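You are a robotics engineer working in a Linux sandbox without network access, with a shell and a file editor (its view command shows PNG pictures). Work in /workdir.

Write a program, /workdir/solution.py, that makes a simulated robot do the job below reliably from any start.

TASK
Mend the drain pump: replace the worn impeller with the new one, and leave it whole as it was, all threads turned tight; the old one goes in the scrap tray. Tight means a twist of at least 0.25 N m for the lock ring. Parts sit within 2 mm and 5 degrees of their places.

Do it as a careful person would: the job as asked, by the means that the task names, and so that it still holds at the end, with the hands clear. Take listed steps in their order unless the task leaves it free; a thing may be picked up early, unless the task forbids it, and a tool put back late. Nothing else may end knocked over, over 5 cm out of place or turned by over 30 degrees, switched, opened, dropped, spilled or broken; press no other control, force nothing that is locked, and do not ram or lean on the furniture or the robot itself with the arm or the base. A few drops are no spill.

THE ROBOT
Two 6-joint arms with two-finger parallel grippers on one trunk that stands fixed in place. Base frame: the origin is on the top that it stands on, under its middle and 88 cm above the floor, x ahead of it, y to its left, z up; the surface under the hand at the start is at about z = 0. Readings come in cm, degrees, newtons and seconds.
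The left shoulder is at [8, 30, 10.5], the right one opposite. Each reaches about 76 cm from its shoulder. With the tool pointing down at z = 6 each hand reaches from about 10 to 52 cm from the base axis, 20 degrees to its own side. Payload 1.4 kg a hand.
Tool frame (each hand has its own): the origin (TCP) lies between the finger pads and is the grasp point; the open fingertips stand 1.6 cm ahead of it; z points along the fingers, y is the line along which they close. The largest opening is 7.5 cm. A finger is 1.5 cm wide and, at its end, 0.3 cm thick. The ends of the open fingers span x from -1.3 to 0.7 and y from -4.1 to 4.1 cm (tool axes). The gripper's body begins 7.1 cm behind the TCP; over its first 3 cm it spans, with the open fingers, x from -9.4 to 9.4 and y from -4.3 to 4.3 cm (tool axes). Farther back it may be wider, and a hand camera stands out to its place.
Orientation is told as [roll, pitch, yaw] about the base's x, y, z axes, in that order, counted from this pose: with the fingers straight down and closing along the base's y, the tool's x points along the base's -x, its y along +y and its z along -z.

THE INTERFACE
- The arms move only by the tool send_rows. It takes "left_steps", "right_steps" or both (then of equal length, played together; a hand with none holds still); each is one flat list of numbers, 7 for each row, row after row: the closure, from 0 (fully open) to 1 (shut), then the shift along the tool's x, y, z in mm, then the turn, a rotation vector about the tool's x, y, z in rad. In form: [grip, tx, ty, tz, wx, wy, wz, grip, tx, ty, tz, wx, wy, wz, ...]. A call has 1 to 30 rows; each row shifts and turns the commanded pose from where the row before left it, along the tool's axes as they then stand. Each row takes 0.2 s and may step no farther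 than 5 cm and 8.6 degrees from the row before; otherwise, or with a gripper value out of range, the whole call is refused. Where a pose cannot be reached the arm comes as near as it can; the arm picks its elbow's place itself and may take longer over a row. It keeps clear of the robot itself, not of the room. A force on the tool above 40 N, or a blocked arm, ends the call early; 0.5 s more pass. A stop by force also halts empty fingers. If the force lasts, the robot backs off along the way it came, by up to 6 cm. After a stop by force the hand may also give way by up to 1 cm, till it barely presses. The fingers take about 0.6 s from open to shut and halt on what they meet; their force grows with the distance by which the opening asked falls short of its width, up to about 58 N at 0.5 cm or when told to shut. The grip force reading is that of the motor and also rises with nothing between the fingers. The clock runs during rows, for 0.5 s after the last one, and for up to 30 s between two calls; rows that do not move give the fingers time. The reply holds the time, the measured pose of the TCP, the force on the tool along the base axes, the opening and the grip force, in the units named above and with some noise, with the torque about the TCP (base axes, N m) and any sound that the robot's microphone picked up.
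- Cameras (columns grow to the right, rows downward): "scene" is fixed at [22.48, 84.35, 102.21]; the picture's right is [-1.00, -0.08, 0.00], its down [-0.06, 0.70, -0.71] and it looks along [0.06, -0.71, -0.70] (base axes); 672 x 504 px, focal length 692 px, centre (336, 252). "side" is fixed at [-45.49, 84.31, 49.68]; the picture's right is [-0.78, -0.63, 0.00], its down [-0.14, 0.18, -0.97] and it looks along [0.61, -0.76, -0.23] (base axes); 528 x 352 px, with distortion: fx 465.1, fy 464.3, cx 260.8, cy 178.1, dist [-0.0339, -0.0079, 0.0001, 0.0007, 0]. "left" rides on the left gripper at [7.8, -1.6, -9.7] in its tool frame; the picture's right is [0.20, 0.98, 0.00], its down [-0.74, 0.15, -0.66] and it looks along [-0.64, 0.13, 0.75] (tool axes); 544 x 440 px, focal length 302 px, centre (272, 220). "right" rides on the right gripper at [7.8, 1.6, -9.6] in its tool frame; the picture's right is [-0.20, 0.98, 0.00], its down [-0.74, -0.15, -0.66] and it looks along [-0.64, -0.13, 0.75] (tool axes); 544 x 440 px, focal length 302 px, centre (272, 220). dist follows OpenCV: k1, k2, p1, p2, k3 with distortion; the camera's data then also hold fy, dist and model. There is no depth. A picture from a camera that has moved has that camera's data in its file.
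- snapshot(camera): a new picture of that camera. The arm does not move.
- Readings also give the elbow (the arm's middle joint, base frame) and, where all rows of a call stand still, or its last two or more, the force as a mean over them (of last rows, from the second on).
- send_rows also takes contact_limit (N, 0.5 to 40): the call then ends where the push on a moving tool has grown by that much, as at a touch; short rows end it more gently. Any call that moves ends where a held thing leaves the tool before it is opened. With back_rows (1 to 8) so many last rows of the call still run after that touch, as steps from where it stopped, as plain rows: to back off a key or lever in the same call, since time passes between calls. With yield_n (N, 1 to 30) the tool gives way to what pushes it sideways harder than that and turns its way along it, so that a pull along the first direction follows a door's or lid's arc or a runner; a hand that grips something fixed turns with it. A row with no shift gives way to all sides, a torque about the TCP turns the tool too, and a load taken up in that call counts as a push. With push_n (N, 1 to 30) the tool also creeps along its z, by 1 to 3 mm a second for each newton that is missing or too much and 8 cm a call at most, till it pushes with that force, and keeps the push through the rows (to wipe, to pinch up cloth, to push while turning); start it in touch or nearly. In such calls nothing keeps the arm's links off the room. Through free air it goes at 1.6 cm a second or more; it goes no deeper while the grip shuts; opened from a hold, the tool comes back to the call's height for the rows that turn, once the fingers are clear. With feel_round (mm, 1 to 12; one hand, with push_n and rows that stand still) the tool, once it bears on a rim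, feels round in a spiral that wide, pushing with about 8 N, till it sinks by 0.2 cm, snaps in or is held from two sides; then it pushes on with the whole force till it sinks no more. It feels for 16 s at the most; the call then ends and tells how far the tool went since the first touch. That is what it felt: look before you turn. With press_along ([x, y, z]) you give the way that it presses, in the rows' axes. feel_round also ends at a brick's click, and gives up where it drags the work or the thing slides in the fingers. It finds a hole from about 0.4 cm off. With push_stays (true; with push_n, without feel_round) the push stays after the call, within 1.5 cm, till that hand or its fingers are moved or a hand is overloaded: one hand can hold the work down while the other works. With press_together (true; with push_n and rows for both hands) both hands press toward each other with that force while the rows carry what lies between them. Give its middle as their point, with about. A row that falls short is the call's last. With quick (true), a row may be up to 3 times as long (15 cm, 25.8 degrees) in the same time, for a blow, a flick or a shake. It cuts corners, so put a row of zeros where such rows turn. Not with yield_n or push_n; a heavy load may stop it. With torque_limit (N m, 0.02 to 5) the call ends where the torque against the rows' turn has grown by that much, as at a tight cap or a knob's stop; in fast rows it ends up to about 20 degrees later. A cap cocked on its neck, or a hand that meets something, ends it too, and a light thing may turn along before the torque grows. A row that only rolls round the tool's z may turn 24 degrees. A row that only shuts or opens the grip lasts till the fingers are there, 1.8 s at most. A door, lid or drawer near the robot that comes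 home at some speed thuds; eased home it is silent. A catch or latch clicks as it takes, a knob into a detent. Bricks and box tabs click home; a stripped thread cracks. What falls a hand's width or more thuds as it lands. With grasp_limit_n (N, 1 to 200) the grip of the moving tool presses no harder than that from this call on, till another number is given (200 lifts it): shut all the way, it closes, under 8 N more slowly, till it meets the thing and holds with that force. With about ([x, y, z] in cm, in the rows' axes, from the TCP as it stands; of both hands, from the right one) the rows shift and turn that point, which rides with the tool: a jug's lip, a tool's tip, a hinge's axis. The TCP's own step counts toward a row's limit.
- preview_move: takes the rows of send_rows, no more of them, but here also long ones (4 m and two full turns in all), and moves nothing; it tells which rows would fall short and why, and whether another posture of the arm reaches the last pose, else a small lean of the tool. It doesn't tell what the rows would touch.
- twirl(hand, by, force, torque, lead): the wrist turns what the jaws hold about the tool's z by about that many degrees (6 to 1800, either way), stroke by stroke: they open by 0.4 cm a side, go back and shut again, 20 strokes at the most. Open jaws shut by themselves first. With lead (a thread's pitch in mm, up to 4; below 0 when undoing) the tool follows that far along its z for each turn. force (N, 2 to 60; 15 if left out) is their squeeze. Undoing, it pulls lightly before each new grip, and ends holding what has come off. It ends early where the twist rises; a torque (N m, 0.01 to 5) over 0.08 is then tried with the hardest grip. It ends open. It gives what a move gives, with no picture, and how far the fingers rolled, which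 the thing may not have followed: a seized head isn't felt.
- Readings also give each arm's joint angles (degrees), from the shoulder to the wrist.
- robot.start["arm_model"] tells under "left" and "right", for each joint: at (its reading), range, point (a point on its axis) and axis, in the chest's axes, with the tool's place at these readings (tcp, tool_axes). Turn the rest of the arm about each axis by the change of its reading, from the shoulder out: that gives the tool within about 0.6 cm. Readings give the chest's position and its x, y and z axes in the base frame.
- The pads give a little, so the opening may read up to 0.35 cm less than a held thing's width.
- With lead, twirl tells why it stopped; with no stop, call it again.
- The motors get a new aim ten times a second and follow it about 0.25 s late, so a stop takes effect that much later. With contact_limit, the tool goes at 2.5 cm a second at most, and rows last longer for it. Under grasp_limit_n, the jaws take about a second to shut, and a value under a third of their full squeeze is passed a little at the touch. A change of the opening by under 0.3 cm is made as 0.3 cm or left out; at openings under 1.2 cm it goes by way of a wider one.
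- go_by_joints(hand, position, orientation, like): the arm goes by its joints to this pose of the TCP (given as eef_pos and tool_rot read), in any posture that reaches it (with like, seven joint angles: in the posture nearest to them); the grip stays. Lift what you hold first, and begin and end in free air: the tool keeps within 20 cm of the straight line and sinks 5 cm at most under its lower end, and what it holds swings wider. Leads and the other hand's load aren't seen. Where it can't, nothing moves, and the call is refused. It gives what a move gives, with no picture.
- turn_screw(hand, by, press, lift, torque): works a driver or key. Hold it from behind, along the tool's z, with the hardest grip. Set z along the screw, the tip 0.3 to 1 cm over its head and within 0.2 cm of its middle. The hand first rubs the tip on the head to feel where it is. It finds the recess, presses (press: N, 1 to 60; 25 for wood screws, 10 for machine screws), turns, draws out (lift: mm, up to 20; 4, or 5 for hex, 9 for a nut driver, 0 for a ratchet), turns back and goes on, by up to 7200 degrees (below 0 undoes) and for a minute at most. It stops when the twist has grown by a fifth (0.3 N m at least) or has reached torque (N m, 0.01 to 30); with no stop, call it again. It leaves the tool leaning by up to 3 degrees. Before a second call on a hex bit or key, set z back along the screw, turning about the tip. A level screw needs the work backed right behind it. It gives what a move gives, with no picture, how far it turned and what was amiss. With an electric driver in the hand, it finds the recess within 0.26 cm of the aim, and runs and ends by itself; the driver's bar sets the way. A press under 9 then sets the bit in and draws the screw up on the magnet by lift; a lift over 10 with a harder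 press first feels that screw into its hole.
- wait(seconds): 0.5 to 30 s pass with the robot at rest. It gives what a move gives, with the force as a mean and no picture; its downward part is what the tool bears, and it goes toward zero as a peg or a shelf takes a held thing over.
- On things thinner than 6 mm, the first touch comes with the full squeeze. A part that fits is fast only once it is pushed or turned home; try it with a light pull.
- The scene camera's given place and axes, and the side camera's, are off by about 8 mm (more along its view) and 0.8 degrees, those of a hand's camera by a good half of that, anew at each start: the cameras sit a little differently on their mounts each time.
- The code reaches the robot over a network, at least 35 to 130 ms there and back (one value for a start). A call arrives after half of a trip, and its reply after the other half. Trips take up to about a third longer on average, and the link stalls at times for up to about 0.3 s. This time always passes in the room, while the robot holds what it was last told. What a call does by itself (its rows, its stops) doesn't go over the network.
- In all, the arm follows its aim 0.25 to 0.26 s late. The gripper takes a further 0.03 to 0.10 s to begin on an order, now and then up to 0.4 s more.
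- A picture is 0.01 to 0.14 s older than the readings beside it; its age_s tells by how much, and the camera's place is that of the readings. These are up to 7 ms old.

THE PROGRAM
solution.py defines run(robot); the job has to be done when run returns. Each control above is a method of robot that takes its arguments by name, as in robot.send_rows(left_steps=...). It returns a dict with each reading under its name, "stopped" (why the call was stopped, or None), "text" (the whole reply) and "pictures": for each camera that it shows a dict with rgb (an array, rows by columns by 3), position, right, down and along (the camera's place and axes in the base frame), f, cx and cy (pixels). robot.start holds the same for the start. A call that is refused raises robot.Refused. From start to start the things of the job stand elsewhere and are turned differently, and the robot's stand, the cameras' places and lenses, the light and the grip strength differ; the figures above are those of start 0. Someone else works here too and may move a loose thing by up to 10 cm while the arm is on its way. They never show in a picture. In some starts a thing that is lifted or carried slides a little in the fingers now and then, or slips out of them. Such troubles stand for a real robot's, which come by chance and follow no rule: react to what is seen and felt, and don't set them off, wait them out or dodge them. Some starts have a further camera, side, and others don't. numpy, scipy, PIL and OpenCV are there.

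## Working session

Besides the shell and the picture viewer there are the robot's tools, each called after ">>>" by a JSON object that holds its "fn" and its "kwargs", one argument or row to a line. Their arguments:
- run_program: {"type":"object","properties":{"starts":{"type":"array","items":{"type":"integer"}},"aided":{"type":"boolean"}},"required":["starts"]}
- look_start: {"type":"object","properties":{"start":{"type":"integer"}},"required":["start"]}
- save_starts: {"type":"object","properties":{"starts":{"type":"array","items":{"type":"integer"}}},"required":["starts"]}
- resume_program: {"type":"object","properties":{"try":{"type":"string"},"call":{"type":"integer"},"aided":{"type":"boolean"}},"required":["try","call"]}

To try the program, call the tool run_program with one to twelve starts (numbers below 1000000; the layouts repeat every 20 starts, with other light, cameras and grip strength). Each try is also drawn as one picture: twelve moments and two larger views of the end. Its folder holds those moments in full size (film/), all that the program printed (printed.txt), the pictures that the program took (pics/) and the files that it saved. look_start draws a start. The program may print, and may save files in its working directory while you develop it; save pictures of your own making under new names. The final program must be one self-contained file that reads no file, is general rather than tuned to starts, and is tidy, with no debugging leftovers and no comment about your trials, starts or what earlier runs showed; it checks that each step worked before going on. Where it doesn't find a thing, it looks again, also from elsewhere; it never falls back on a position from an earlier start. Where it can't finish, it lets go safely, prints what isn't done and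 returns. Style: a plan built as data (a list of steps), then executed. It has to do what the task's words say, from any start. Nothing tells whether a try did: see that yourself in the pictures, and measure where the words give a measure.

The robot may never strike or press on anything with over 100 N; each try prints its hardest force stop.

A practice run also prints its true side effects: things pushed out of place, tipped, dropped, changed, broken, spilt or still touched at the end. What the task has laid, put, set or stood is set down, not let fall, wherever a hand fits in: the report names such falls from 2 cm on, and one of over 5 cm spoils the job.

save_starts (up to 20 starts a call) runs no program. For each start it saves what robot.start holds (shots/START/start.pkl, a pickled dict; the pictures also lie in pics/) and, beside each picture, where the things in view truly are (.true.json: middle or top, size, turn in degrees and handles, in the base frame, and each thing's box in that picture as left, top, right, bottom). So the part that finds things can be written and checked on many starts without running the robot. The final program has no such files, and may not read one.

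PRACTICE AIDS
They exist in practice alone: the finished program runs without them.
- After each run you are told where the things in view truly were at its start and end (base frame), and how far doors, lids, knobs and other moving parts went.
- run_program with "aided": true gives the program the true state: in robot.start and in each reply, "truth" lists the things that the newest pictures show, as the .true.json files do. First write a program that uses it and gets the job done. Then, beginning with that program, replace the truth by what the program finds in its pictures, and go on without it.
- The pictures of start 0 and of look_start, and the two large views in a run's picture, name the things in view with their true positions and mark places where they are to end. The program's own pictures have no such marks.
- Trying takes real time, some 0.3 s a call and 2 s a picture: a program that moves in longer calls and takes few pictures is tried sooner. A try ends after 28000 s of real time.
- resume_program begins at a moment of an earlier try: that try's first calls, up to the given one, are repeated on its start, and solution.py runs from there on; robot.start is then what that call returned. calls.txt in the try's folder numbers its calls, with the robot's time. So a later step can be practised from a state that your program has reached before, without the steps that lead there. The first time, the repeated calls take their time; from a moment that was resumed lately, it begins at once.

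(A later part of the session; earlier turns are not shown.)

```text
truly, at the end (base frame, cm): coin trap middle [32.0, -5.0, 11.6], turned -90.0 degrees; inlet cover middle [32.0, -5.0, 13.0], turned -90.0 degrees; new impeller middle [30.3, 11.4, 2.7], turned -39.0 degrees; lock ring middle [32.0, -5.0, 11.0], turned -90.0 degrees; scrap top [39.0, -25.0, 1.3], turned -90.0 degrees; scrap tray middle [39.0, -25.0, 2.0], turned -90.0 degrees; drain pump middle [32.0, -5.0, 5.9], turned -90.0 degrees; pump board middle [33.0, -5.0, 1.0], turned -90.0 degrees; crank washer crank middle [25.0, -41.0, 21.9], turned to -0.0 degrees (shut 0.0, open 360.0); pump leaflet middle [57.0, -5.0, 14.3], turned -90.0 degrees; scrubbing brush middle [55.0, -35.0, 2.0], turned -165.0 degrees; wringer crank middle [34.5, 47.0, 14.5], turned to 0.0 degrees (shut 0.0, open 360.0); wringer top roller middle [33.0, 47.0, 19.9], turned to -0.0 degrees (shut 0.0, open 360.0); crank washer middle [25.0, -62.2, 12.0], turned 90.0 degrees; drawer unit top drawer middle [46.2, -47.0, -14.3], slid to 0.0 (shut 0.0, open 42.0)
truly, parts that move: wringer crank turns from 0 (shut) to 360 (open) degrees: 0 at the start, 0 to 0 on the way, 0 at the end; wringer top roller turns from 0 (shut) to 360 (open) degrees: -0 at the start, -0 to -0 on the way, -0 at the end; crank washer crank turns from 0 (shut) to 360 (open) degrees: -0 at the start, -0 to -0 on the way, -0 at the end; drawer unit top drawer slides from 0 (shut) to 420 (open) mm: 0 at the start, 0 to 0 on the way, 0 at the end
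    t=14.6 cmd[32.  -5.  14.5][  0.   -15.    43.88] got[32.14, -5.2, 14.5][0.1, -13.9, 44.3] F[2.2, 1.4, 1.4] T[-0.01, 0.03, 0.05] gap7.51 gf0.1 stop=None pics=[]
go         t=16.8 cmd[32.  -5.  13.3][ 0.    0.   43.88] got[32.08, -5.26, 13.61][-0.1, -0.9, 44.4] F[-4.4, -4.0, -2.1] T[0.01, -0.01, 0.04] gap7.51 gf0.0 stop=None pics=[]
go         t=19.9 cmd[32.  -5.  13.3][ 0.  0. 90.] got[32.14, -5.22, 12.74][1.0, 1.2, 88.7] F[2.8, 3.2, 0.5] T[0.0, 0.05, -0.04] gap7.51 gf0.0 stop=None pics=[]
go         t=23.1 cmd[32.  -5.  13.3][  0.   0. 140.] got[32.22, -5.3, 12.85][1.7, 0.1, 138.6] F[2.3, 2.1, 1.1] T[-0.03, -0.02, 0.0] gap7.51 gf0.0 stop=None pics=[]
go         t=26.6 cmd[32.  -5.  13.3][ 0.    0.   43.88] got[31.93, -5.03, 13.57][-0.1, -0.7, 46.4] F[-2.2, -2.2, -1.7] T[0.02, 0.01, 0.04] gap7.51 gf0.0 stop=None pics=[]
go         t=27.9 cmd[32. -5. 18.][  0.   -15.    43.88] got[31.81, -5.08, 17.89][0.1, -13.8, 44.8] F[2.1, 1.8, 1.5] T[-0.02, 0.02, 0.02] gap7.51 gf0.1 stop=None pics=[]
go         t=29.1 cmd[ 26.23 -10.54  18.  ][  0.   -15.    43.88] got[26.12, -10.76, 18.06][0.1, -13.9, 44.7] F[1.0, 1.8, 2.7] T[-0.02, 0.03, 0.02] gap7.51 gf0.0 stop=None pics=[]
go         t=31.6 cmd[ 26. -22.   9.][ 0.  0. 40.] got[26.02, -21.94, 9.24][0.1, 0.3, 39.3] F[1.6, 0.5, 1.5] T[-0.02, 0.05, -0.04] gap7.51 gf0.0 stop=None pics=[]
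go         t=33.7 cmd[ 26. -22.   9.][ 0.  0. 40.] got[26.01, -21.95, 9.24][0.1, 0.3, 39.3] F[0.7, 1.4, 0.8] T[-0.02, 0.01, -0.06] gap4.5 gf0.0 stop=None pics=[]
go         t=35.7 cmd[ 26. -22.   9.][ 0.  0. 40.] got[26.0, -21.96, 9.23][0.1, 0.3, 39.3] F[0.7, 0.6, 1.0] T[-0.04, 0.0, -0.05] gap1.49 gf0.1 stop=None pics=[]
go         t=37.6 cmd[33. 24. 11.][  0.   0. -35.] got[32.89, 23.77, 10.9][-1.1, 1.0, -33.2] F[2.9, -0.5, 0.0] T[-0.05, 0.01, 0.07] gap7.51 gf0.0 stop=None pics=[]
go         t=40.1 cmd[30.3 11.4 10. ][ -0.   -10.   -37.43] got[30.02, 11.48, 10.03][-0.7, -9.1, -38.1] F[1.5, -0.9, 1.6] T[-0.02, 0.05, -0.06] gap7.51 gf0.0 stop=None pics=[]
go         t=43.0 cmd[28.3 11.4  7.5][0. 0. 0.] got[28.71, 11.04, 8.11][-1.1, -1.8, -1.4] F[0.0, -0.6, 1.1] T[-0.01, -0.01, -0.06] gap7.51 gf0.1 stop=None pics=[]
go         t=45.0 cmd[28.3 11.4  7.5][0. 0. 0.] got[28.67, 11.06, 8.07][-1.1, -1.6, -1.1] F[-0.6, -0.8, -0.4] T[0.04, -0.03, -0.02] gap4.5 gf0.1 stop=None pics=[]
go         t=47.1 cmd[28.3 11.4  7.5][0. 0. 0.] got[28.68, 11.07, 8.03][-1.0, -1.6, -1.0] F[-0.7, 0.1, 0.9] T[-0.03, -0.05, -0.04] gap1.49 gf0.1 stop=None pics=[]

start 5: the program ran to its end; ended at 47 s after 38 calls; force stops 0; side effects: none; picture: runs/010_start5/film.png
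truly, at the start (base frame, cm): coin trap middle [32.0, -5.0, 11.6], turned -90.0 degrees; inlet cover middle [32.0, -5.0, 13.0], turned -90.0 degrees; new impeller middle [30.3, 15.9, 2.7], turned -171.0 degrees; lock ring middle [32.0, -5.0, 11.0], turned -90.0 degrees; scrap top [39.0, -25.0, 1.3], turned -90.0 degrees; scrap tray middle [39.0, -25.0, 2.0], turned -90.0 degrees; wringer crank middle [34.5, 47.0, 14.5], turned to 0.0 degrees (shut 0.0, open 360.0); scrubbing brush middle [55.0, -35.0, 2.0], turned -165.0 degrees; wringer top roller middle [33.0, 47.0, 19.9], turned to -0.0 degrees (shut 0.0, open 360.0); crank washer crank middle [25.0, -41.0, 21.9], turned to -0.0 degrees (shut 0.0, open 360.0); drain pump middle [32.0, -5.0, 5.9], turned -90.0 degrees; pump board middle [33.0, -5.0, 1.0], turned -90.0 degrees; pump leaflet middle [58.5, -7.4, 14.3], turned -88.0 degrees; soap bar middle [58.0, -49.0, 1.7], turned -110.0 degrees; crank washer middle [25.0, -62.2, 12.0], turned 90.0 degrees; crank washer paddle middle [25.0, -63.0, 5.2], turned to -0.0 degrees (shut 0.0, open 360.0)
truly, at the end (base frame, cm): coin trap middle [32.0, -5.0, 11.6], turned -90.0 degrees; inlet cover middle [32.0, -5.0, 13.0], turned -90.0 degrees; new impeller middle [26.2, 22.1, 2.7], turned -172.0 degrees; lock ring middle [32.0, -5.0, 11.0], turned -90.0 degrees; scrap top [39.0, -25.0, 1.3], turned -90.0 degrees; scrap tray middle [39.0, -25.0, 2.0], turned -90.0 degrees; drain pump middle [32.0, -5.0, 5.9], turned -90.0 degrees; pump board middle [33.0, -5.0, 1.0], turned -90.0 degrees; crank washer crank middle [25.0, -41.0, 21.9], turned to -0.0 degrees (shut 0.0, open 360.0); wringer crank middle [34.5, 47.0, 14.5], turned to 0.0 degrees (shut 0.0, open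 360.0); scrubbing brush middle [55.0, -35.0, 2.0], turned -165.0 degrees; wringer top roller middle [33.0, 47.0, 19.9], turned to -0.0 degrees (shut 0.0, open 360.0); pump leaflet middle [58.5, -7.4, 14.3], turned -88.0 degrees; crank washer middle [25.0, -62.2, 12.0], turned 90.0 degrees; crank washer paddle middle [25.0, -63.0, 5.2], turned to -0.0 degrees (shut 0.0, open 360.0); soap bar middle [58.0, -49.0, 1.7], turned -110.0 degrees
truly, parts that move: wringer crank turns from 0 (shut) to 360 (open) degrees: 0 at the start, 0 to 0 on the way, 0 at the end; wringer top roller turns from 0 (shut) to 360 (open) degrees: -0 at the start, -0 to -0 on the way, -0 at the end; crank washer crank turns from 0 (shut) to 360 (open) degrees: -0 at the start, -0 to -0 on the way, -0 at the end; crank washer paddle turns from 0 (shut) to 360 (open) degrees: -0 at the start, -0 to -0 on the way, -0 at the end
cs=[]
go         t=14.8 cmd[32.  -5.  14.5][  0.   -15.    43.88] got[32.08, -5.23, 14.42][0.1, -14.1, 43.9] F[2.6, 1.3, 1.6] T[0.01, 0.03, 0.01] gap7.5 gf0.2 stop=None pics=[]
go         t=17.1 cmd[32.  -5.  13.3][ 0.    0.   43.88] got[32.04, -5.26, 13.5][0.3, -0.4, 44.1] F[-3.6, -3.5, -1.9] T[-0.02, -0.04, 0.05] gap7.5 gf0.0 stop=None pics=[]
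go         t=20.2 cmd[32.  -5.  13.3][ 0.  0. 90.] got[32.08, -5.14, 12.65][1.4, 1.2, 89.0] F[3.3, 3.3, 1.5] T[-0.04, 0.04, -0.06] gap7.5 gf0.0 stop=None pics=[]
go         t=23.5 cmd[32.  -5.  13.3][  0.   0. 140.] got[32.2, -5.17, 12.72][1.3, 0.0, 139.0] F[2.4, 1.5, 1.2] T[0.0, 0.0, -0.05] gap7.5 gf0.1 stop=None pics=[]
go         t=27.0 cmd[32.  -5.  13.3][ 0.    0.   43.88] got[31.88, -5.03, 13.59][0.0, -0.8, 46.2] F[-2.6, -3.2, -1.2] T[0.03, 0.0, 0.01] gap7.5 gf0.0 stop=None pics=[]
go         t=28.2 cmd[32. -5. 18.][  0.   -15.    43.88] got[31.67, -5.19, 17.9][-0.1, -13.5, 44.6] F[2.1, 2.6, 3.1] T[-0.02, -0.01, 0.02] gap7.5 gf0.1 stop=None pics=[]
go         t=29.4 cmd[ 26.23 -10.54  18.  ][  0.   -15.    43.88] got[26.01, -10.62, 17.98][-0.1, -14.0, 44.5] F[2.2, 1.3, 1.7] T[-0.01, -0.02, 0.0] gap7.5 gf0.0 stop=None pics=[]
go         t=31.9 cmd[ 26. -22.   9.][ 0.  0. 40.] got[25.81, -21.92, 9.22][0.2, 0.1, 39.6] F[0.2, 0.7, 0.9] T[-0.01, 0.07, -0.05] gap7.5 gf0.1 stop=None pics=[]
go         t=34.0 cmd[ 26. -22.   9.][ 0.  0. 40.] got[25.8, -21.93, 9.22][0.2, 0.1, 39.7] F[-0.1, 0.0, 0.1] T[-0.02, -0.02, -0.01] gap4.49 gf0.0 stop=None pics=[]
go         t=36.3 cmd[ 26. -22.   9.][ 0.  0. 40.] got[25.8, -21.94, 9.21][0.2, 0.1, 39.6] F[0.7, 1.2, -0.2] T[-0.02, 0.03, -0.02] gap1.5 gf0.1 stop=None pics=[]
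go         t=38.2 cmd[33. 24. 11.][  0.   0. -35.] got[32.79, 23.82, 10.9][-1.3, 1.0, -33.3] F[3.6, -0.9, 0.9] T[-0.04, 0.04, 0.02] gap7.5 gf0.1 stop=None pics=[]
go         t=40.4 cmd[30.3 15.9 10. ][  0.   -10.   -30.12] got[30.11, 15.72, 9.82][-0.8, -8.8, -30.6] F[2.9, -1.1, 1.2] T[0.01, 0.07, -0.06] gap7.5 gf0.1 stop=None pics=[]
go         t=43.1 cmd[28.3 15.9  7.5][0. 0. 0.] got[28.81, 15.37, 8.08][-1.4, -2.1, -0.7] F[0.0, -0.9, 0.2] T[-0.06, -0.03, -0.03] gap7.5 gf0.1 stop=None pics=[]
go         t=45.2 cmd[28.3 15.9  7.5][0. 0. 0.] got[28.67, 15.48, 8.02][-1.2, -1.6, -0.6] F[0.9, -0.2, 1.5] T[-0.05, -0.03, -0.03] gap4.49 gf0.0 stop=None pics=[]
go         t=47.3 cmd[28.3 15.9  7.5][0. 0. 0.] got[28.67, 15.49, 8.0][-1.1, -1.6, -0.6] F[0.0, 1.1, 0.7] T[-0.03, -0.02, -0.03] gap1.5 gf0.0 stop=None pics=[]

start 6: the program ran to its end; ended at 51 s after 38 calls; force stops 0; side effects: none; picture: runs/010_start6/film.png
truly, at the start (base frame, cm): inlet cover middle [32.0, -10.0, 13.0], turned -90.0 degrees; new impeller middle [30.4, 4.6, 2.7], turned 30.0 degrees; lock ring middle [32.0, -10.0, 11.0], turned -90.0 degrees; scrap top [39.0, -30.0, 1.3], turned -90.0 degrees; scrap tray middle [39.0, -30.0, 2.0], turned -90.0 degrees; wringer crank middle [34.5, 42.0, 14.5], turned to 0.0 degrees (shut 0.0, open 360.0); wringer top roller middle [33.0, 42.0, 19.9], turned to -0.0 degrees (shut 0.0, open 360.0); scrubbing brush middle [55.0, -40.0, 2.0], turned -165.0 degrees; drain pump middle [32.0, -10.0, 5.9], turned -90.0 degrees; pump leaflet middle [57.7, -13.0, 14.3], turned -90.0 degrees; pump board middle [33.0, -10.0, 1.0], turned -90.0 degrees; island cupboard drawer middle [46.2, 22.0, -14.3], slid to 0.0 (shut 0.0, open 42.0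); soap bar middle [58.0, -54.0, 1.7], turned -110.0 degrees; crank washer middle [25.0, -67.2, 12.0], turned 90.0 degrees
truly, at the end (base frame, cm): inlet cover middle [32.0, -10.0, 13.0], turned -90.0 degrees; new impeller middle [30.4, 4.6, 2.7], turned 30.0 degrees; lock ring middle [32.0, -10.0, 11.0], turned -90.0 degrees; scrap top [39.0, -30.0, 1.3], turned -90.0 degrees; drain pump middle [32.0, -10.0, 5.9], turned -90.0 degrees; scrap tray middle [39.0, -30.0, 2.0], turned -90.0 degrees; pump board middle [33.0, -10.0, 1.0], turned -90.0 degrees; crank washer crank middle [25.0, -46.0, 21.9], turned to -0.0 degrees (shut 0.0, open 360.0); scrubbing brush middle [55.0, -40.0, 2.0], turned -165.0 degrees; pump leaflet middle [57.7, -13.0, 14.3], turned -90.0 degrees; island cupboard drawer middle [46.2, 22.0, -14.3], slid to 0.0 (shut 0.0, open 42.0); wringer crank middle [34.5, 42.0, 14.5], turned to 0.0 degrees (shut 0.0, open 360.0); crank washer middle [25.0, -67.2, 12.0], turned 90.0 degrees; wringer top roller middle [33.0, 42.0, 19.9], turned to -0.0 degrees (shut 0.0, open 360.0); soap bar middle [58.0, -54.0, 1.7], turned -110.0 degrees
truly, parts that move: wringer crank turns from 0 (shut) to 360 (open) degrees: 0 at the start, 0 to 0 on the way, 0 at the end; wringer top roller turns from 0 (shut) to 360 (open) degrees: -0 at the start, -0 to -0 on the way, -0 at the end; island cupboard drawer slides from 0 (shut) to 420 (open) mm: 0 at the start, 0 to 0 on the way, 0 at the end; crank washer crank turns from 0 (shut) to 360 (open) degrees: -0 at the start, -0 to -0 on the way, -0 at the end
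32.  -10.   14.5][  0.   -15.    37.57] got[32.19, -10.05, 14.55][0.2, -14.6, 37.7] F[2.7, 1.3, 1.7] T[0.0, 0.02, 0.03] gap7.51 gf0.0 stop=None pics=[]
go         t=17.6 cmd[ 32.  -10.   13.3][ 0.    0.   37.57] got[31.91, -10.16, 13.46][0.4, -0.7, 37.8] F[-3.4, -2.5, -2.4] T[0.0, -0.02, 0.05] gap7.51 gf0.0 stop=None pics=[]
go         t=20.9 cmd[ 32.  -10.   13.3][ 0.  0. 90.] got[32.14, -10.08, 12.85][1.1, 0.5, 88.9] F[3.5, 1.4, 2.0] T[0.02, 0.03, -0.05] gap7.51 gf0.1 stop=None pics=[]
go         t=24.3 cmd[ 32.  -10.   13.3][  0.   0. 140.] got[32.22, -10.13, 12.95][1.0, -0.5, 138.6] F[4.0, 2.5, 1.6] T[0.0, 0.01, -0.04] gap7.51 gf0.1 stop=None pics=[]
go         t=28.1 cmd[ 32.  -10.   13.3][ 0.    0.   37.57] got[31.6, -9.91, 13.42][0.4, -0.8, 40.0] F[-2.7, -3.3, -2.4] T[0.06, 0.0, 0.03] gap7.51 gf0.1 stop=None pics=[]
go         t=29.3 cmd[ 32. -10.  18.][  0.   -15.    37.57] got[31.78, -9.86, 18.19][0.2, -14.1, 38.3] F[1.0, 2.0, 2.7] T[0.01, 0.0, 0.04] gap7.51 gf0.0 stop=None pics=[]
go         t=30.6 cmd[ 25.66 -14.88  18.  ][  0.   -15.    37.57] got[25.75, -14.48, 18.43][0.2, -15.5, 38.3] F[0.4, 1.8, 2.0] T[0.06, -0.03, 0.03] gap7.51 gf0.0 stop=None pics=[]
go         t=33.4 cmd[ 26. -27.   9.][ 0.  0. 40.] got[25.98, -26.66, 9.34][0.0, -0.6, 39.6] F[-0.4, 0.7, 0.7] T[0.01, 0.0, 0.03] gap7.51 gf0.0 stop=None pics=[]
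go         t=35.6 cmd[ 26. -27.   9.][ 0.  0. 40.] got[26.01, -26.67, 9.32][0.0, -0.7, 39.6] F[0.8, 1.2, 1.7] T[0.02, 0.06, -0.04] gap4.49 gf0.1 stop=None pics=[]
go         t=38.0 cmd[ 26. -27.   9.][ 0.  0. 40.] got[26.07, -26.66, 9.31][-0.1, -0.8, 39.9] F[0.6, 1.0, 1.0] T[-0.03, 0.06, -0.03] gap1.5 gf0.0 stop=None pics=[]
go         t=39.9 cmd[33. 24. 11.][  0.   0. -35.] got[32.85, 23.85, 10.9][-1.2, 0.8, -32.9] F[3.4, -1.0, 1.4] T[-0.02, 0.05, 0.03] gap7.51 gf0.1 stop=None pics=[]
go         t=43.0 cmd[30.4  4.6 10. ][  0.   -10.   -46.15] got[29.76, 5.24, 10.03][-0.7, -8.9, -46.5] F[-1.8, 2.7, -0.7] T[-0.02, 0.05, -0.05] gap7.51 gf0.0 stop=None pics=[]
go         t=46.2 cmd[28.4  4.6  7.5][0. 0. 0.] got[28.71, 4.08, 8.25][-1.5, -1.8, -1.1] F[-0.1, 0.3, 1.2] T[-0.04, -0.01, -0.05] gap7.51 gf0.1 stop=None pics=[]
go         t=48.3 cmd[28.4  4.6  7.5][0. 0. 0.] got[28.69, 4.1, 8.23][-1.4, -1.7, -0.9] F[-0.6, -0.4, 0.5] T[-0.01, -0.03, -0.05] gap4.49 gf0.0 stop=None pics=[]
go         t=50.5 cmd[28.4  4.6  7.5][0. 0. 0.] got[28.62, 4.19, 8.08][-1.0, -1.2, -0.9] F[-1.6, 0.7, 0.8] T[-0.04, -0.06, -0.02] gap1.5 gf0.0 stop=None pics=[]

start 7: the program ran to its end; ended at 47 s after 38 calls; force stops 0; side effects: none; picture: runs/010_start7/film.png
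truly, at the start (base frame, cm): coin trap middle [32.0, -5.0, 11.6], turned -90.0 degrees; inlet cover middle [32.0, -5.0, 13.0], turned -90.0 degrees; new impeller middle [33.0, 18.1, 2.7], turned 30.0 degrees; lock ring middle [32.0, -5.0, 11.0], turned -90.0 degrees; scrap top [39.0, -25.0, 1.3], turned -90.0 degrees; scrap tray middle [39.0, -25.0, 2.0], turned -90.0 degrees; wringer crank middle [34.5, 47.0, 14.5], turned to 0.0 degrees (shut 0.0, open 360.0); scrubbing brush middle [55.0, -35.0, 2.0], turned -165.0 degrees; wringer top roller middle [33.0, 47.0, 19.9], turned to -0.0 degrees (shut 0.0, open 360.0); crank washer crank middle [25.0, -41.0, 21.9], turned to -0.0 degrees (shut 0.0, open 360.0); drain pump middle [32.0, -5.0, 5.9], turned -90.0 degrees; pump leaflet middle [56.9, -7.0, 14.3], turned -90.0 degrees; pump board middle [33.0, -5.0, 1.0], turned -90.0 degrees; soap bar middle [58.0, -49.0, 1.7], turned -110.0 degrees; drawer unit top drawer middle [46.2, -47.0, -14.3], slid to 0.0 (shut 0.0, open 42.0); crank washer middle [25.0, -62.2, 12.0], turned 90.0 degrees
truly, at the end (base frame, cm): inlet cover middle [32.0, -5.0, 13.0], turned -90.0 degrees; new impeller middle [33.0, 18.1, 2.7], turned 30.0 degrees; lock ring middle [32.0, -5.0, 11.0], turned -90.0 degrees; scrap top [39.0, -25.0, 1.3], turned -90.0 degrees; scrap tray middle [39.0, -25.0, 2.0], turned -90.0 degrees; drain pump middle [32.0, -5.0, 5.9], turned -90.0 degrees; pump board middle [33.0, -5.0, 1.0], turned -90.0 degrees; crank washer crank middle [25.0, -41.0, 21.9], turned to -0.0 degrees (shut 0.0, open 360.0); wringer crank middle [34.5, 47.0, 14.5], turned to 0.0 degrees (shut 0.0, open 360.0); wringer top roller middle [33.0, 47.0, 19.9], turned to -0.0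 degrees (shut 0.0, open 360.0); scrubbing brush middle [55.0, -35.0, 2.0], turned -165.0 degrees; pump leaflet middle [56.9, -7.0, 14.3], turned -90.0 degrees; crank washer middle [25.0, -62.2, 12.0], turned 90.0 degrees; drawer unit top drawer middle [46.2, -47.0, -14.3], slid to 0.0 (shut 0.0, open 42.0)
truly, parts that move: wringer crank turns from 0 (shut) to 360 (open) degrees: 0 at the start, 0 to 0 on the way, 0 at the end; wringer top roller turns from 0 (shut) to 360 (open) degrees: -0 at the start, -0 to -0 on the way, -0 at the end; crank washer crank turns from 0 (shut) to 360 (open) degrees: -0 at the start, -0 to -0 on the way, -0 at the end; drawer unit top drawer slides from 0 (shut) to 420 (open) mm: 0 at the start, 0 to 0 on the way, 0 at the end
p=None pics=[]
go         t=14.9 cmd[32.  -5.  14.5][  0.   -15.    43.88] got[32.05, -5.13, 14.64][0.2, -14.2, 44.1] F[2.2, 0.9, 1.4] T[-0.06, 0.01, 0.07] gap7.5 gf0.1 stop=None pics=[]
go         t=17.2 cmd[32.  -5.  13.3][ 0.    0.   43.88] got[31.99, -5.11, 13.5][0.3, -0.6, 44.1] F[-3.8, -3.7, -2.9] T[0.03, 0.0, 0.01] gap7.5 gf0.1 stop=None pics=[]
go         t=20.3 cmd[32.  -5.  13.3][ 0.  0. 90.] got[32.04, -5.1, 12.56][1.5, 1.3, 88.9] F[4.1, 2.4, 2.4] T[-0.02, 0.06, -0.04] gap7.5 gf0.1 stop=None pics=[]
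go         t=23.6 cmd[32.  -5.  13.3][  0.   0. 140.] got[32.16, -5.13, 12.77][1.8, -0.3, 138.8] F[2.6, 3.0, 1.1] T[-0.04, 0.03, -0.04] gap7.5 gf0.0 stop=None pics=[]
go         t=27.1 cmd[32.  -5.  13.3][ 0.    0.   43.88] got[31.78, -4.9, 13.6][0.3, -0.8, 46.2] F[-4.8, -3.1, -2.9] T[0.04, 0.0, 0.04] gap7.5 gf0.0 stop=None pics=[]
go         t=28.3 cmd[32. -5. 18.][  0.   -15.    43.88] got[31.68, -4.99, 17.99][0.2, -13.5, 44.7] F[1.6, 2.1, 3.1] T[-0.01, 0.01, 0.04] gap7.5 gf0.0 stop=None pics=[]
go         t=29.5 cmd[ 26.23 -10.54  18.  ][  0.   -15.    43.88] got[26.05, -10.51, 18.06][0.2, -13.8, 44.7] F[1.1, 1.7, 1.7] T[0.0, 0.0, 0.02] gap7.5 gf0.1 stop=None pics=[]
go         t=32.1 cmd[ 26. -22.   9.][ 0.  0. 40.] got[25.86, -21.91, 9.21][0.3, 0.3, 39.5] F[1.3, 1.4, 0.7] T[-0.03, 0.04, -0.05] gap7.5 gf0.0 stop=None pics=[]
go         t=34.2 cmd[ 26. -22.   9.][ 0.  0. 40.] got[25.95, -21.88, 9.16][0.2, 0.1, 39.5] F[1.4, 1.4, 0.9] T[-0.04, 0.04, -0.04] gap4.5 gf0.1 stop=None pics=[]
go         t=36.3 cmd[ 26. -22.   9.][ 0.  0. 40.] got[25.94, -21.9, 9.15][0.2, 0.1, 39.6] F[1.3, 0.1, 0.5] T[0.0, 0.03, -0.05] gap1.5 gf0.1 stop=None pics=[]
go         t=38.2 cmd[33. 24. 11.][  0.   0. -35.] got[32.82, 23.94, 10.85][-1.4, 1.3, -33.5] F[3.0, -1.0, 2.0] T[0.0, 0.02, -0.02] gap7.5 gf0.0 stop=None pics=[]
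go         t=40.4 cmd[33.  18.1 10. ][  0.   -10.   -23.79] got[32.88, 18.11, 9.91][-0.5, -8.7, -24.1] F[3.2, -0.8, 1.8] T[-0.02, 0.03, -0.02] gap7.5 gf0.0 stop=None pics=[]
go         t=42.9 cmd[31.  18.1  7.5][0. 0. 0.] got[31.55, 17.65, 8.18][-1.1, -2.1, -1.1] F[0.2, -0.3, 1.2] T[-0.04, -0.07, 0.0] gap7.5 gf0.1 stop=None pics=[]
go         t=45.0 cmd[31.  18.1  7.5][0. 0. 0.] got[31.55, 17.68, 8.16][-1.1, -2.1, -1.1] F[-0.5, -0.7, 0.7] T[-0.06, -0.05, -0.05] gap4.5 gf0.0 stop=None pics=[]
go         t=47.1 cmd[31.  18.1  7.5][0. 0. 0.] got[31.53, 17.68, 8.14][-1.0, -2.0, -1.0] F[0.1, -0.2, 1.2] T[-0.04, -0.04, -0.01] gap1.5 gf0.0 stop=None pics=[]

start 8: the program ran to its end; ended at 46 s after 38 calls; force stops 0; side effects: none; picture: runs/010_start8/film.png
truly, at the start (base frame, cm): coin trap middle [27.0, -5.0, 11.6], turned -90.0 degrees; inlet cover middle [27.0, -5.0, 13.0], turned -90.0 degrees; new impeller middle [29.1, 16.5, 2.7], turned -153.0 degrees; lock ring middle [27.0, -5.0, 11.0], turned -90.0 degrees; scrap top [34.0, -25.0, 1.3], turned -90.0 degrees; scrap tray middle [34.0, -25.0, 2.0], turned -90.0 degrees; scrubbing brush middle [50.0, -35.0, 2.0], turned -165.0 degrees; wringer crank middle [29.5, 47.0, 14.5], turned to 0.0 degrees (shut 0.0, open 360.0); wringer top roller middle [28.0, 47.0, 19.9], turned to -0.0 degrees (shut 0.0, open 360.0); crank washer crank middle [20.0, -41.0, 21.9], turned to -0.0 degrees (shut 0.0, open 360.0); soap bar middle [53.0, -49.0, 1.7], turned -110.0 degrees; pump leaflet middle [52.7, -6.0, 14.3], turned -89.0 degrees; drain pump middle [27.0, -5.0, 5.9], turned -90.0 degrees; pump board middle [28.0, -5.0, 1.0], turned -90.0 degrees; crank washer middle [20.0, -62.2, 12.0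], turned 90.0 degrees; crank washer paddle middle [20.0, -63.0, 5.2], turned to -0.0 degrees (shut 0.0, open 360.0)
truly, at the end (base frame, cm): coin trap middle [27.0, -5.0, 11.6], turned -90.0 degrees; inlet cover middle [27.0, -5.0, 13.0], turned -90.0 degrees; new impeller middle [33.1, 21.6, 2.7], turned -155.0 degrees; lock ring middle [27.0, -5.0, 11.0], turned -90.0 degrees; scrap top [34.0, -25.0, 1.3], turned -90.0 degrees; scrap tray middle [34.0, -25.0, 2.0], turned -90.0 degrees; drain pump middle [27.0, -5.0, 5.9], turned -90.0 degrees; pump board middle [28.0, -5.0, 1.0], turned -90.0 degrees; crank washer crank middle [20.0, -41.0, 21.9], turned to -0.0 degrees (shut 0.0, open 360.0); wringer crank middle [29.5, 47.0, 14.5], turned to 0.0 degrees (shut 0.0, open 360.0); scrubbing brush middle [50.0, -35.0, 2.0], turned -165.0 degrees; pump leaflet middle [52.7, -6.0, 14.3], turned -89.0 degrees; wringer top roller middle [28.0, 47.0, 19.9], turned to -0.0 degrees (shut 0.0, open 360.0); crank washer middle [20.0, -62.2, 12.0], turned 90.0 degrees; crank washer paddle middle [20.0, -63.0, 5.2], turned to -0.0 degrees (shut 0.0, open 360.0)
truly, parts that move: wringer crank turns from 0 (shut) to 360 (open) degrees: 0 at the start, 0 to 0 on the way, 0 at the end; wringer top roller turns from 0 (shut) to 360 (open) degrees: -0 at the start, -0 to -0 on the way, -0 at the end; crank washer crank turns from 0 (shut) to 360 (open) degrees: -0 at the start, -0 to -0 on the way, -0 at the end; crank washer paddle turns from 0 (shut) to 360 (open) degrees: -0 at the start, -0 to -0 on the way, -0 at the end
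         t=14.4 cmd[27.  -5.  14.5][  0.   -15.    49.97] got[27.08, -5.2, 14.76][0.0, -14.7, 50.6] F[1.6, 1.1, 0.9] T[-0.04, 0.01, 0.05] gap7.49 gf0.1 stop=None pics=[]
go         t=16.6 cmd[27.  -5.  13.3][ 0.    0.   49.97] got[26.99, -5.3, 13.3][0.2, -0.5, 50.7] F[-2.3, -3.5, -2.0] T[0.01, -0.03, 0.07] gap7.49 gf0.0 stop=None pics=[]
go         t=19.4 cmd[27.  -5.  13.3][ 0.  0. 90.] got[27.34, -4.88, 13.0][0.4, 0.1, 88.8] F[2.3, 2.9, 1.6] T[0.02, 0.03, -0.09] gap7.49 gf0.1 stop=None pics=[]
go         t=22.6 cmd[27.  -5.  13.3][  0.   0. 140.] got[27.08, -5.09, 12.94][1.2, -0.1, 138.9] F[2.1, 3.0, 0.9] T[-0.07, 0.06, -0.08] gap7.49 gf0.1 stop=None pics=[]
go         t=26.1 cmd[27.  -5.  13.3][ 0.    0.   49.97] got[26.77, -5.01, 13.31][0.2, -0.5, 51.4] F[-1.5, -2.5, -1.7] T[0.03, 0.01, 0.07] gap7.49 gf0.1 stop=None pics=[]
go         t=27.3 cmd[27. -5. 18.][  0.   -15.    49.97] got[26.79, -5.04, 18.19][0.1, -13.7, 50.8] F[1.4, 1.6, 3.0] T[-0.03, 0.0, 0.02] gap7.49 gf0.0 stop=None pics=[]
go         t=28.4 cmd[ 21.85 -11.13  18.  ][  0.   -15.    49.97] got[22.04, -10.74, 18.3][0.1, -15.0, 50.8] F[0.8, 1.7, 1.6] T[0.04, -0.06, 0.06] gap7.49 gf0.1 stop=None pics=[]
go         t=31.0 cmd[ 21. -22.   9.][ 0.  0. 40.] got[21.13, -21.81, 9.14][0.0, 0.4, 39.5] F[1.0, 2.1, 2.5] T[-0.01, 0.03, -0.04] gap7.49 gf0.3 stop=None pics=[]
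go         t=33.0 cmd[ 21. -22.   9.][ 0.  0. 40.] got[21.12, -21.85, 9.11][0.1, 0.4, 39.7] F[1.4, 2.5, 1.6] T[-0.07, 0.03, -0.04] gap4.49 gf0.1 stop=None pics=[]
go         t=35.0 cmd[ 21. -22.   9.][ 0.  0. 40.] got[21.13, -21.85, 9.09][0.1, 0.3, 39.7] F[1.4, 1.4, 0.5] T[-0.01, 0.03, -0.02] gap1.48 gf0.0 stop=None pics=[]
go         t=36.9 cmd[33. 24. 11.][  0.   0. -35.] got[32.87, 23.83, 10.78][-1.2, 1.2, -32.9] F[2.8, -0.5, 1.5] T[-0.03, 0.0, 0.06] gap7.49 gf0.0 stop=None pics=[]
go         t=39.0 cmd[29.1 16.5 10. ][  0.  -10.  -30.3] got[29.08, 16.5, 10.09][-0.5, -9.0, -30.9] F[3.1, -0.8, 0.9] T[0.01, 0.02, -0.03] gap7.49 gf0.1 stop=None pics=[]
go         t=41.6 cmd[27.1 16.5  7.5][0. 0. 0.] got[27.48, 15.93, 8.1][-1.2, -1.7, -1.1] F[-0.8, -1.2, 0.1] T[-0.06, -0.03, -0.04] gap7.49 gf0.0 stop=None pics=[]
go         t=43.6 cmd[27.1 16.5  7.5][0. 0. 0.] got[27.45, 15.95, 8.04][-1.1, -1.5, -1.1] F[-0.1, 0.6, 0.9] T[-0.07, -0.05, -0.05] gap4.49 gf0.0 stop=None pics=[]
go         t=45.8 cmd[27.1 16.5  7.5][0. 0. 0.] got[27.45, 15.97, 8.03][-1.1, -1.5, -1.1] F[0.8, -1.0, 0.7] T[-0.02, 0.01, -0.06] gap1.48 gf0.2 stop=None pics=[]

start 9: the program ran to its end; ended at 50 s after 38 calls; force stops 0; side effects: none; picture: runs/010_start9/film.png
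truly, at the start (base frame, cm): inlet cover middle [27.0, -5.0, 13.0], turned -90.0 degrees; new impeller middle [26.8, 16.1, 2.7], turned -19.0 degrees; lock ring middle [27.0, -5.0, 11.0], turned -90.0 degrees; scrap top [34.0, -25.0, 1.3], turned -90.0 degrees; scrap tray middle [34.0, -25.0, 2.0], turned -90.0 degrees; scrubbing brush middle [50.0, -35.0, 2.0], turned -165.0 degrees; wringer crank middle [29.5, 47.0, 14.5], turned to 0.0 degrees (shut 0.0, open 360.0); wringer top roller middle [28.0, 47.0, 19.9], turned to -0.0 degrees (shut 0.0, open 360.0); pump leaflet middle [53.6, -8.3, 14.3], turned -89.0 degrees; crank washer crank middle [20.0, -41.0, 21.9], turned to -0.0 degrees (shut 0.0, open 360.0); soap bar middle [53.0, -49.0, 1.7], turned -110.0 degrees; drain pump middle [27.0, -5.0, 5.9], turned -90.0 degrees; pump board middle [28.0, -5.0, 1.0], turned -90.0 degrees; crank washer middle [20.0, -62.2, 12.0], turned 90.0 degrees
truly, at the end (base frame, cm): inlet cover middle [27.0, -5.0, 13.0], turned -90.0 degrees; new impeller middle [26.8, 16.1, 2.7], turned -19.0 degrees; lock ring middle [27.0, -5.0, 11.0], turned -90.0 degrees; scrap top [34.0, -25.0, 1.3], turned -90.0 degrees; scrap tray middle [34.0, -25.0, 2.0], turned -90.0 degrees; drain pump middle [27.0, -5.0, 5.9], turned -90.0 degrees; pump board middle [28.0, -5.0, 1.0], turned -90.0 degrees; crank washer crank middle [20.0, -41.0, 21.9], turned to -0.0 degrees (shut 0.0, open 360.0); wringer crank middle [29.5, 47.0, 14.5], turned to 0.0 degrees (shut 0.0, open 360.0); scrubbing brush middle [50.0, -35.0, 2.0], turned -165.0 degrees; wringer top roller middle [28.0, 47.0, 19.9], turned to -0.0 degrees (shut 0.0, open 360.0); pump leaflet middle [53.6, -8.3, 14.3], turned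 -89.0 degrees; crank washer middle [20.0, -62.2, 12.0], turned 90.0 degrees; soap bar middle [53.0, -49.0, 1.7], turned -110.0 degrees
truly, parts that move: wringer crank turns from 0 (shut) to 360 (open) degrees: 0 at the start, 0 to 0 on the way, 0 at the end; wringer top roller turns from 0 (shut) to 360 (open) degrees: -0 at the start, -0 to -0 on the way, -0 at the end; crank washer crank turns from 0 (shut) to 360 (open) degrees: -0 at the start, -0 to -0 on the way, -0 at the end
    t=15.5 cmd[27.  -5.  14.5][  0.   -15.    49.97] got[27.13, -4.98, 14.43][0.2, -14.4, 50.2] F[1.6, 2.1, 1.3] T[-0.02, 0.02, 0.04] gap7.49 gf0.1 stop=None pics=[]
go         t=17.9 cmd[27.  -5.  13.3][ 0.    0.   49.97] got[26.89, -5.2, 13.23][0.5, -0.2, 50.1] F[-2.1, -4.5, -2.2] T[0.04, -0.02, 0.02] gap7.49 gf0.1 stop=None pics=[]
go         t=21.0 cmd[27.  -5.  13.3][ 0.  0. 90.] got[27.15, -4.89, 12.79][0.9, 0.5, 89.0] F[2.3, 4.2, 1.3] T[0.01, 0.02, -0.05] gap7.49 gf0.1 stop=None pics=[]
go         t=24.4 cmd[27.  -5.  13.3][  0.   0. 140.] got[27.05, -4.88, 12.96][1.1, -0.3, 139.1] F[0.9, 2.0, 0.9] T[-0.02, 0.02, 0.02] gap7.49 gf0.0 stop=None pics=[]
go         t=27.7 cmd[27.  -5.  13.3][ 0.    0.   49.97] got[26.7, -4.96, 13.42][0.4, -0.5, 52.3] F[-2.4, -2.3, -2.5] T[0.03, 0.0, 0.02] gap7.49 gf0.0 stop=None pics=[]
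go         t=29.0 cmd[27. -5. 18.][  0.   -15.    49.97] got[26.72, -4.96, 17.99][0.2, -13.8, 50.6] F[2.1, 2.8, 2.6] T[0.01, 0.03, 0.03] gap7.49 gf0.0 stop=None pics=[]
go         t=30.2 cmd[ 21.85 -11.13  18.  ][  0.   -15.    49.97] got[21.87, -10.65, 18.26][0.2, -15.4, 50.6] F[1.0, 1.0, 1.6] T[0.08, -0.02, -0.01] gap7.49 gf0.1 stop=None pics=[]
go         t=32.9 cmd[ 21. -22.   9.][ 0.  0. 40.] got[20.95, -21.91, 9.19][0.2, 0.5, 39.7] F[1.8, 1.8, 1.5] T[-0.06, 0.0, -0.06] gap7.49 gf0.2 stop=None pics=[]
go         t=35.1 cmd[ 21. -22.   9.][ 0.  0. 40.] got[21.02, -21.95, 9.14][0.3, 0.4, 39.5] F[1.3, 1.9, 0.7] T[0.02, 0.0, -0.03] gap4.49 gf0.0 stop=None pics=[]
go         t=37.3 cmd[ 21. -22.   9.][ 0.  0. 40.] got[21.02, -21.97, 9.13][0.3, 0.4, 39.6] F[1.8, 1.1, 1.2] T[-0.04, 0.03, 0.02] gap1.49 gf0.1 stop=None pics=[]
go         t=39.3 cmd[33. 24. 11.][  0.   0. -35.] got[32.86, 23.85, 10.97][-1.2, 1.2, -33.3] F[2.2, -1.2, 1.4] T[-0.02, 0.05, 0.03] gap7.49 gf0.0 stop=None pics=[]
go         t=41.8 cmd[26.8 16.1 10. ][  0.   -10.   -33.75] got[26.99, 16.24, 10.02][-0.4, -8.9, -34.3] F[2.7, -1.8, 1.8] T[0.01, 0.08, -0.05] gap7.49 gf0.1 stop=None pics=[]
go         t=44.8 cmd[24.8 16.1  7.5][0. 0. 0.] got[25.31, 15.68, 8.13][-1.2, -1.8, -1.2] F[-0.3, -0.7, 0.7] T[-0.03, -0.02, -0.06] gap7.49 gf0.1 stop=None pics=[]
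go         t=47.0 cmd[24.8 16.1  7.5][0. 0. 0.] got[25.22, 15.76, 8.04][-1.1, -1.6, -1.2] F[1.0, -0.9, 1.7] T[-0.02, -0.02, -0.01] gap4.49 gf0.0 stop=None pics=[]
go         t=49.2 cmd[24.8 16.1  7.5][0. 0. 0.] got[25.19, 15.78, 8.02][-1.0, -1.6, -1.1] F[0.6, -0.5, 0.7] T[-0.06, -0.03, -0.03] gap1.49 gf0.1 stop=None pics=[]

start 11: the program ran to its end; ended at 45 s after 38 calls; force stops 0; side effects: none; picture: runs/010_start11/film.png
truly, at the start (base frame, cm): inlet cover middle [27.0, -5.0, 13.0], turned -90.0 degrees; new impeller middle [27.9, 18.8, 2.7], turned -156.0 degrees; lock ring middle [27.0, -5.0, 11.0], turned -90.0 degrees; scrap top [34.0, -25.0, 1.3], turned -90.0 degrees; scrap tray middle [34.0, -25.0, 2.0], turned -90.0 degrees; pump leaflet middle [52.9, -7.8, 14.3], turned -88.0 degrees; scrubbing brush middle [50.0, -35.0, 2.0], turned -165.0 degrees; wringer crank middle [29.5, 47.0, 14.5], turned to 0.0 degrees (shut 0.0, open 360.0); wringer top roller middle [28.0, 47.0, 19.9], turned to -0.0 degrees (shut 0.0, open 360.0); drain pump middle [27.0, -5.0, 5.9], turned -90.0 degrees; pump board middle [28.0, -5.0, 1.0], turned -90.0 degrees; crank washer crank middle [20.0, -41.0, 21.9], turned to -0.0 degrees (shut 0.0, open 360.0); soap bar middle [53.0, -49.0, 1.7], turned -110.0 degrees; crank washer middle [20.0, -62.2, 12.0], turned 90.0 degrees
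truly, at the end (base frame, cm): inlet cover middle [27.0, -5.0, 13.0], turned -90.0 degrees; new impeller middle [27.9, 18.8, 2.7], turned -156.0 degrees; lock ring middle [27.0, -5.0, 11.0], turned -90.0 degrees; scrap top [34.0, -25.0, 1.3], turned -90.0 degrees; scrap tray middle [34.0, -25.0, 2.0], turned -90.0 degrees; drain pump middle [27.0, -5.0, 5.9], turned -90.0 degrees; pump board middle [28.0, -5.0, 1.0], turned -90.0 degrees; crank washer crank middle [20.0, -41.0, 21.9], turned to -0.0 degrees (shut 0.0, open 360.0); wringer crank middle [29.5, 47.0, 14.5], turned to 0.0 degrees (shut 0.0, open 360.0); wringer top roller middle [28.0, 47.0, 19.9], turned to -0.0 degrees (shut 0.0, open 360.0); scrubbing brush middle [50.0, -35.0, 2.0], turned -165.0 degrees; pump leaflet middle [52.9, -7.8, 14.3], turned -88.0 degrees; crank washer middle [20.0, -62.2, 12.0], turned 90.0 degrees; soap bar middle [53.0, -49.0, 1.7], turned -110.0 degrees
truly, parts that move: wringer crank turns from 0 (shut) to 360 (open) degrees: 0 at the start, 0 to 0 on the way, 0 at the end; wringer top roller turns from 0 (shut) to 360 (open) degrees: -0 at the start, -0 to -0 on the way, -0 at the end; crank washer crank turns from 0 (shut) to 360 (open) degrees: -0 at the start, -0 to -0 on the way, -0 at the end
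         t=14.2 cmd[27.  -5.  14.5][  0.   -15.    49.97] got[27.14, -5.08, 14.44][-0.1, -14.3, 50.2] F[1.6, 0.9, 1.6] T[-0.05, 0.05, 0.04] gap7.5 gf0.0 stop=None pics=[]
go         t=16.4 cmd[27.  -5.  13.3][ 0.    0.   49.97] got[27.12, -4.92, 13.69][0.4, -1.6, 50.2] F[-1.7, -3.0, -2.1] T[0.04, 0.03, 0.02] gap7.5 gf0.1 stop=None pics=[]
go         t=19.2 cmd[27.  -5.  13.3][ 0.  0. 90.] got[27.18, -4.83, 12.89][0.8, 0.4, 88.9] F[1.8, 2.2, 0.0] T[-0.01, 0.04, -0.06] gap7.5 gf0.1 stop=None pics=[]
go         t=22.4 cmd[27.  -5.  13.3][  0.   0. 140.] got[27.27, -5.02, 12.82][1.0, 0.3, 138.6] F[2.7, 2.4, 0.6] T[-0.03, -0.01, -0.02] gap7.5 gf0.0 stop=None pics=[]
go         t=25.6 cmd[27.  -5.  13.3][ 0.    0.   49.97] got[26.94, -5.02, 13.45][0.0, -0.7, 52.4] F[-2.8, -3.2, -1.8] T[0.05, -0.05, -0.02] gap7.5 gf0.0 stop=None pics=[]
go         t=26.8 cmd[27. -5. 18.][  0.   -15.    49.97] got[26.98, -5.04, 18.02][-0.6, -13.6, 50.8] F[1.9, 1.7, 2.5] T[-0.03, 0.0, 0.04] gap7.5 gf0.0 stop=None pics=[]
go         t=27.9 cmd[ 21.85 -11.13  18.  ][  0.   -15.    49.97] got[22.3, -10.87, 18.1][-0.6, -14.6, 49.9] F[-1.1, 1.6, 1.3] T[-0.03, -0.04, -0.02] gap7.5 gf0.0 stop=None pics=[]
go         t=30.5 cmd[ 21. -22.   9.][ 0.  0. 40.] got[20.84, -21.89, 8.93][0.2, 0.4, 39.7] F[0.4, 0.9, 0.8] T[-0.02, 0.04, -0.02] gap7.5 gf0.2 stop=None pics=[]
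go         t=32.5 cmd[ 21. -22.   9.][ 0.  0. 40.] got[20.83, -21.9, 8.92][0.2, 0.4, 39.8] F[1.1, 1.8, 1.5] T[0.03, 0.02, -0.03] gap4.5 gf0.1 stop=None pics=[]
go         t=34.5 cmd[ 21. -22.   9.][ 0.  0. 40.] got[20.83, -21.91, 8.91][0.2, 0.4, 39.7] F[0.9, 0.7, 0.4] T[-0.01, 0.06, -0.01] gap1.5 gf0.0 stop=None pics=[]
go         t=36.3 cmd[33. 24. 11.][  0.   0. -35.] got[32.9, 23.92, 10.85][-1.1, 1.4, -33.1] F[2.8, -0.4, 1.6] T[-0.02, 0.05, 0.06] gap7.5 gf0.1 stop=None pics=[]
go         t=38.4 cmd[27.9 18.8 10. ][  0.   -10.   -27.09] got[28.07, 19.22, 10.09][-0.4, -9.0, -27.7] F[2.8, -0.2, 1.0] T[0.01, 0.07, -0.03] gap7.5 gf0.0 stop=None pics=[]
go         t=41.0 cmd[25.9 18.8  7.5][0. 0. 0.] got[26.43, 18.33, 8.04][-1.2, -1.9, -1.2] F[-0.4, -0.8, 0.9] T[-0.06, -0.04, -0.03] gap7.5 gf0.1 stop=None pics=[]
go         t=43.0 cmd[25.9 18.8  7.5][0. 0. 0.] got[26.34, 18.37, 7.97][-1.2, -1.8, -1.2] F[0.3, -0.1, 1.0] T[-0.06, -0.01, -0.01] gap4.5 gf0.1 stop=None pics=[]
go         t=45.0 cmd[25.9 18.8  7.5][0. 0. 0.] got[26.33, 18.39, 7.94][-1.1, -1.7, -1.2] F[-0.5, 0.1, 0.8] T[-0.06, -0.02, -0.03] gap1.5 gf0.0 stop=None pics=[]

start 12: the program ran to its end; ended at 46 s after 38 calls; force stops 0; side effects: none; picture: runs/010_start12/film.png
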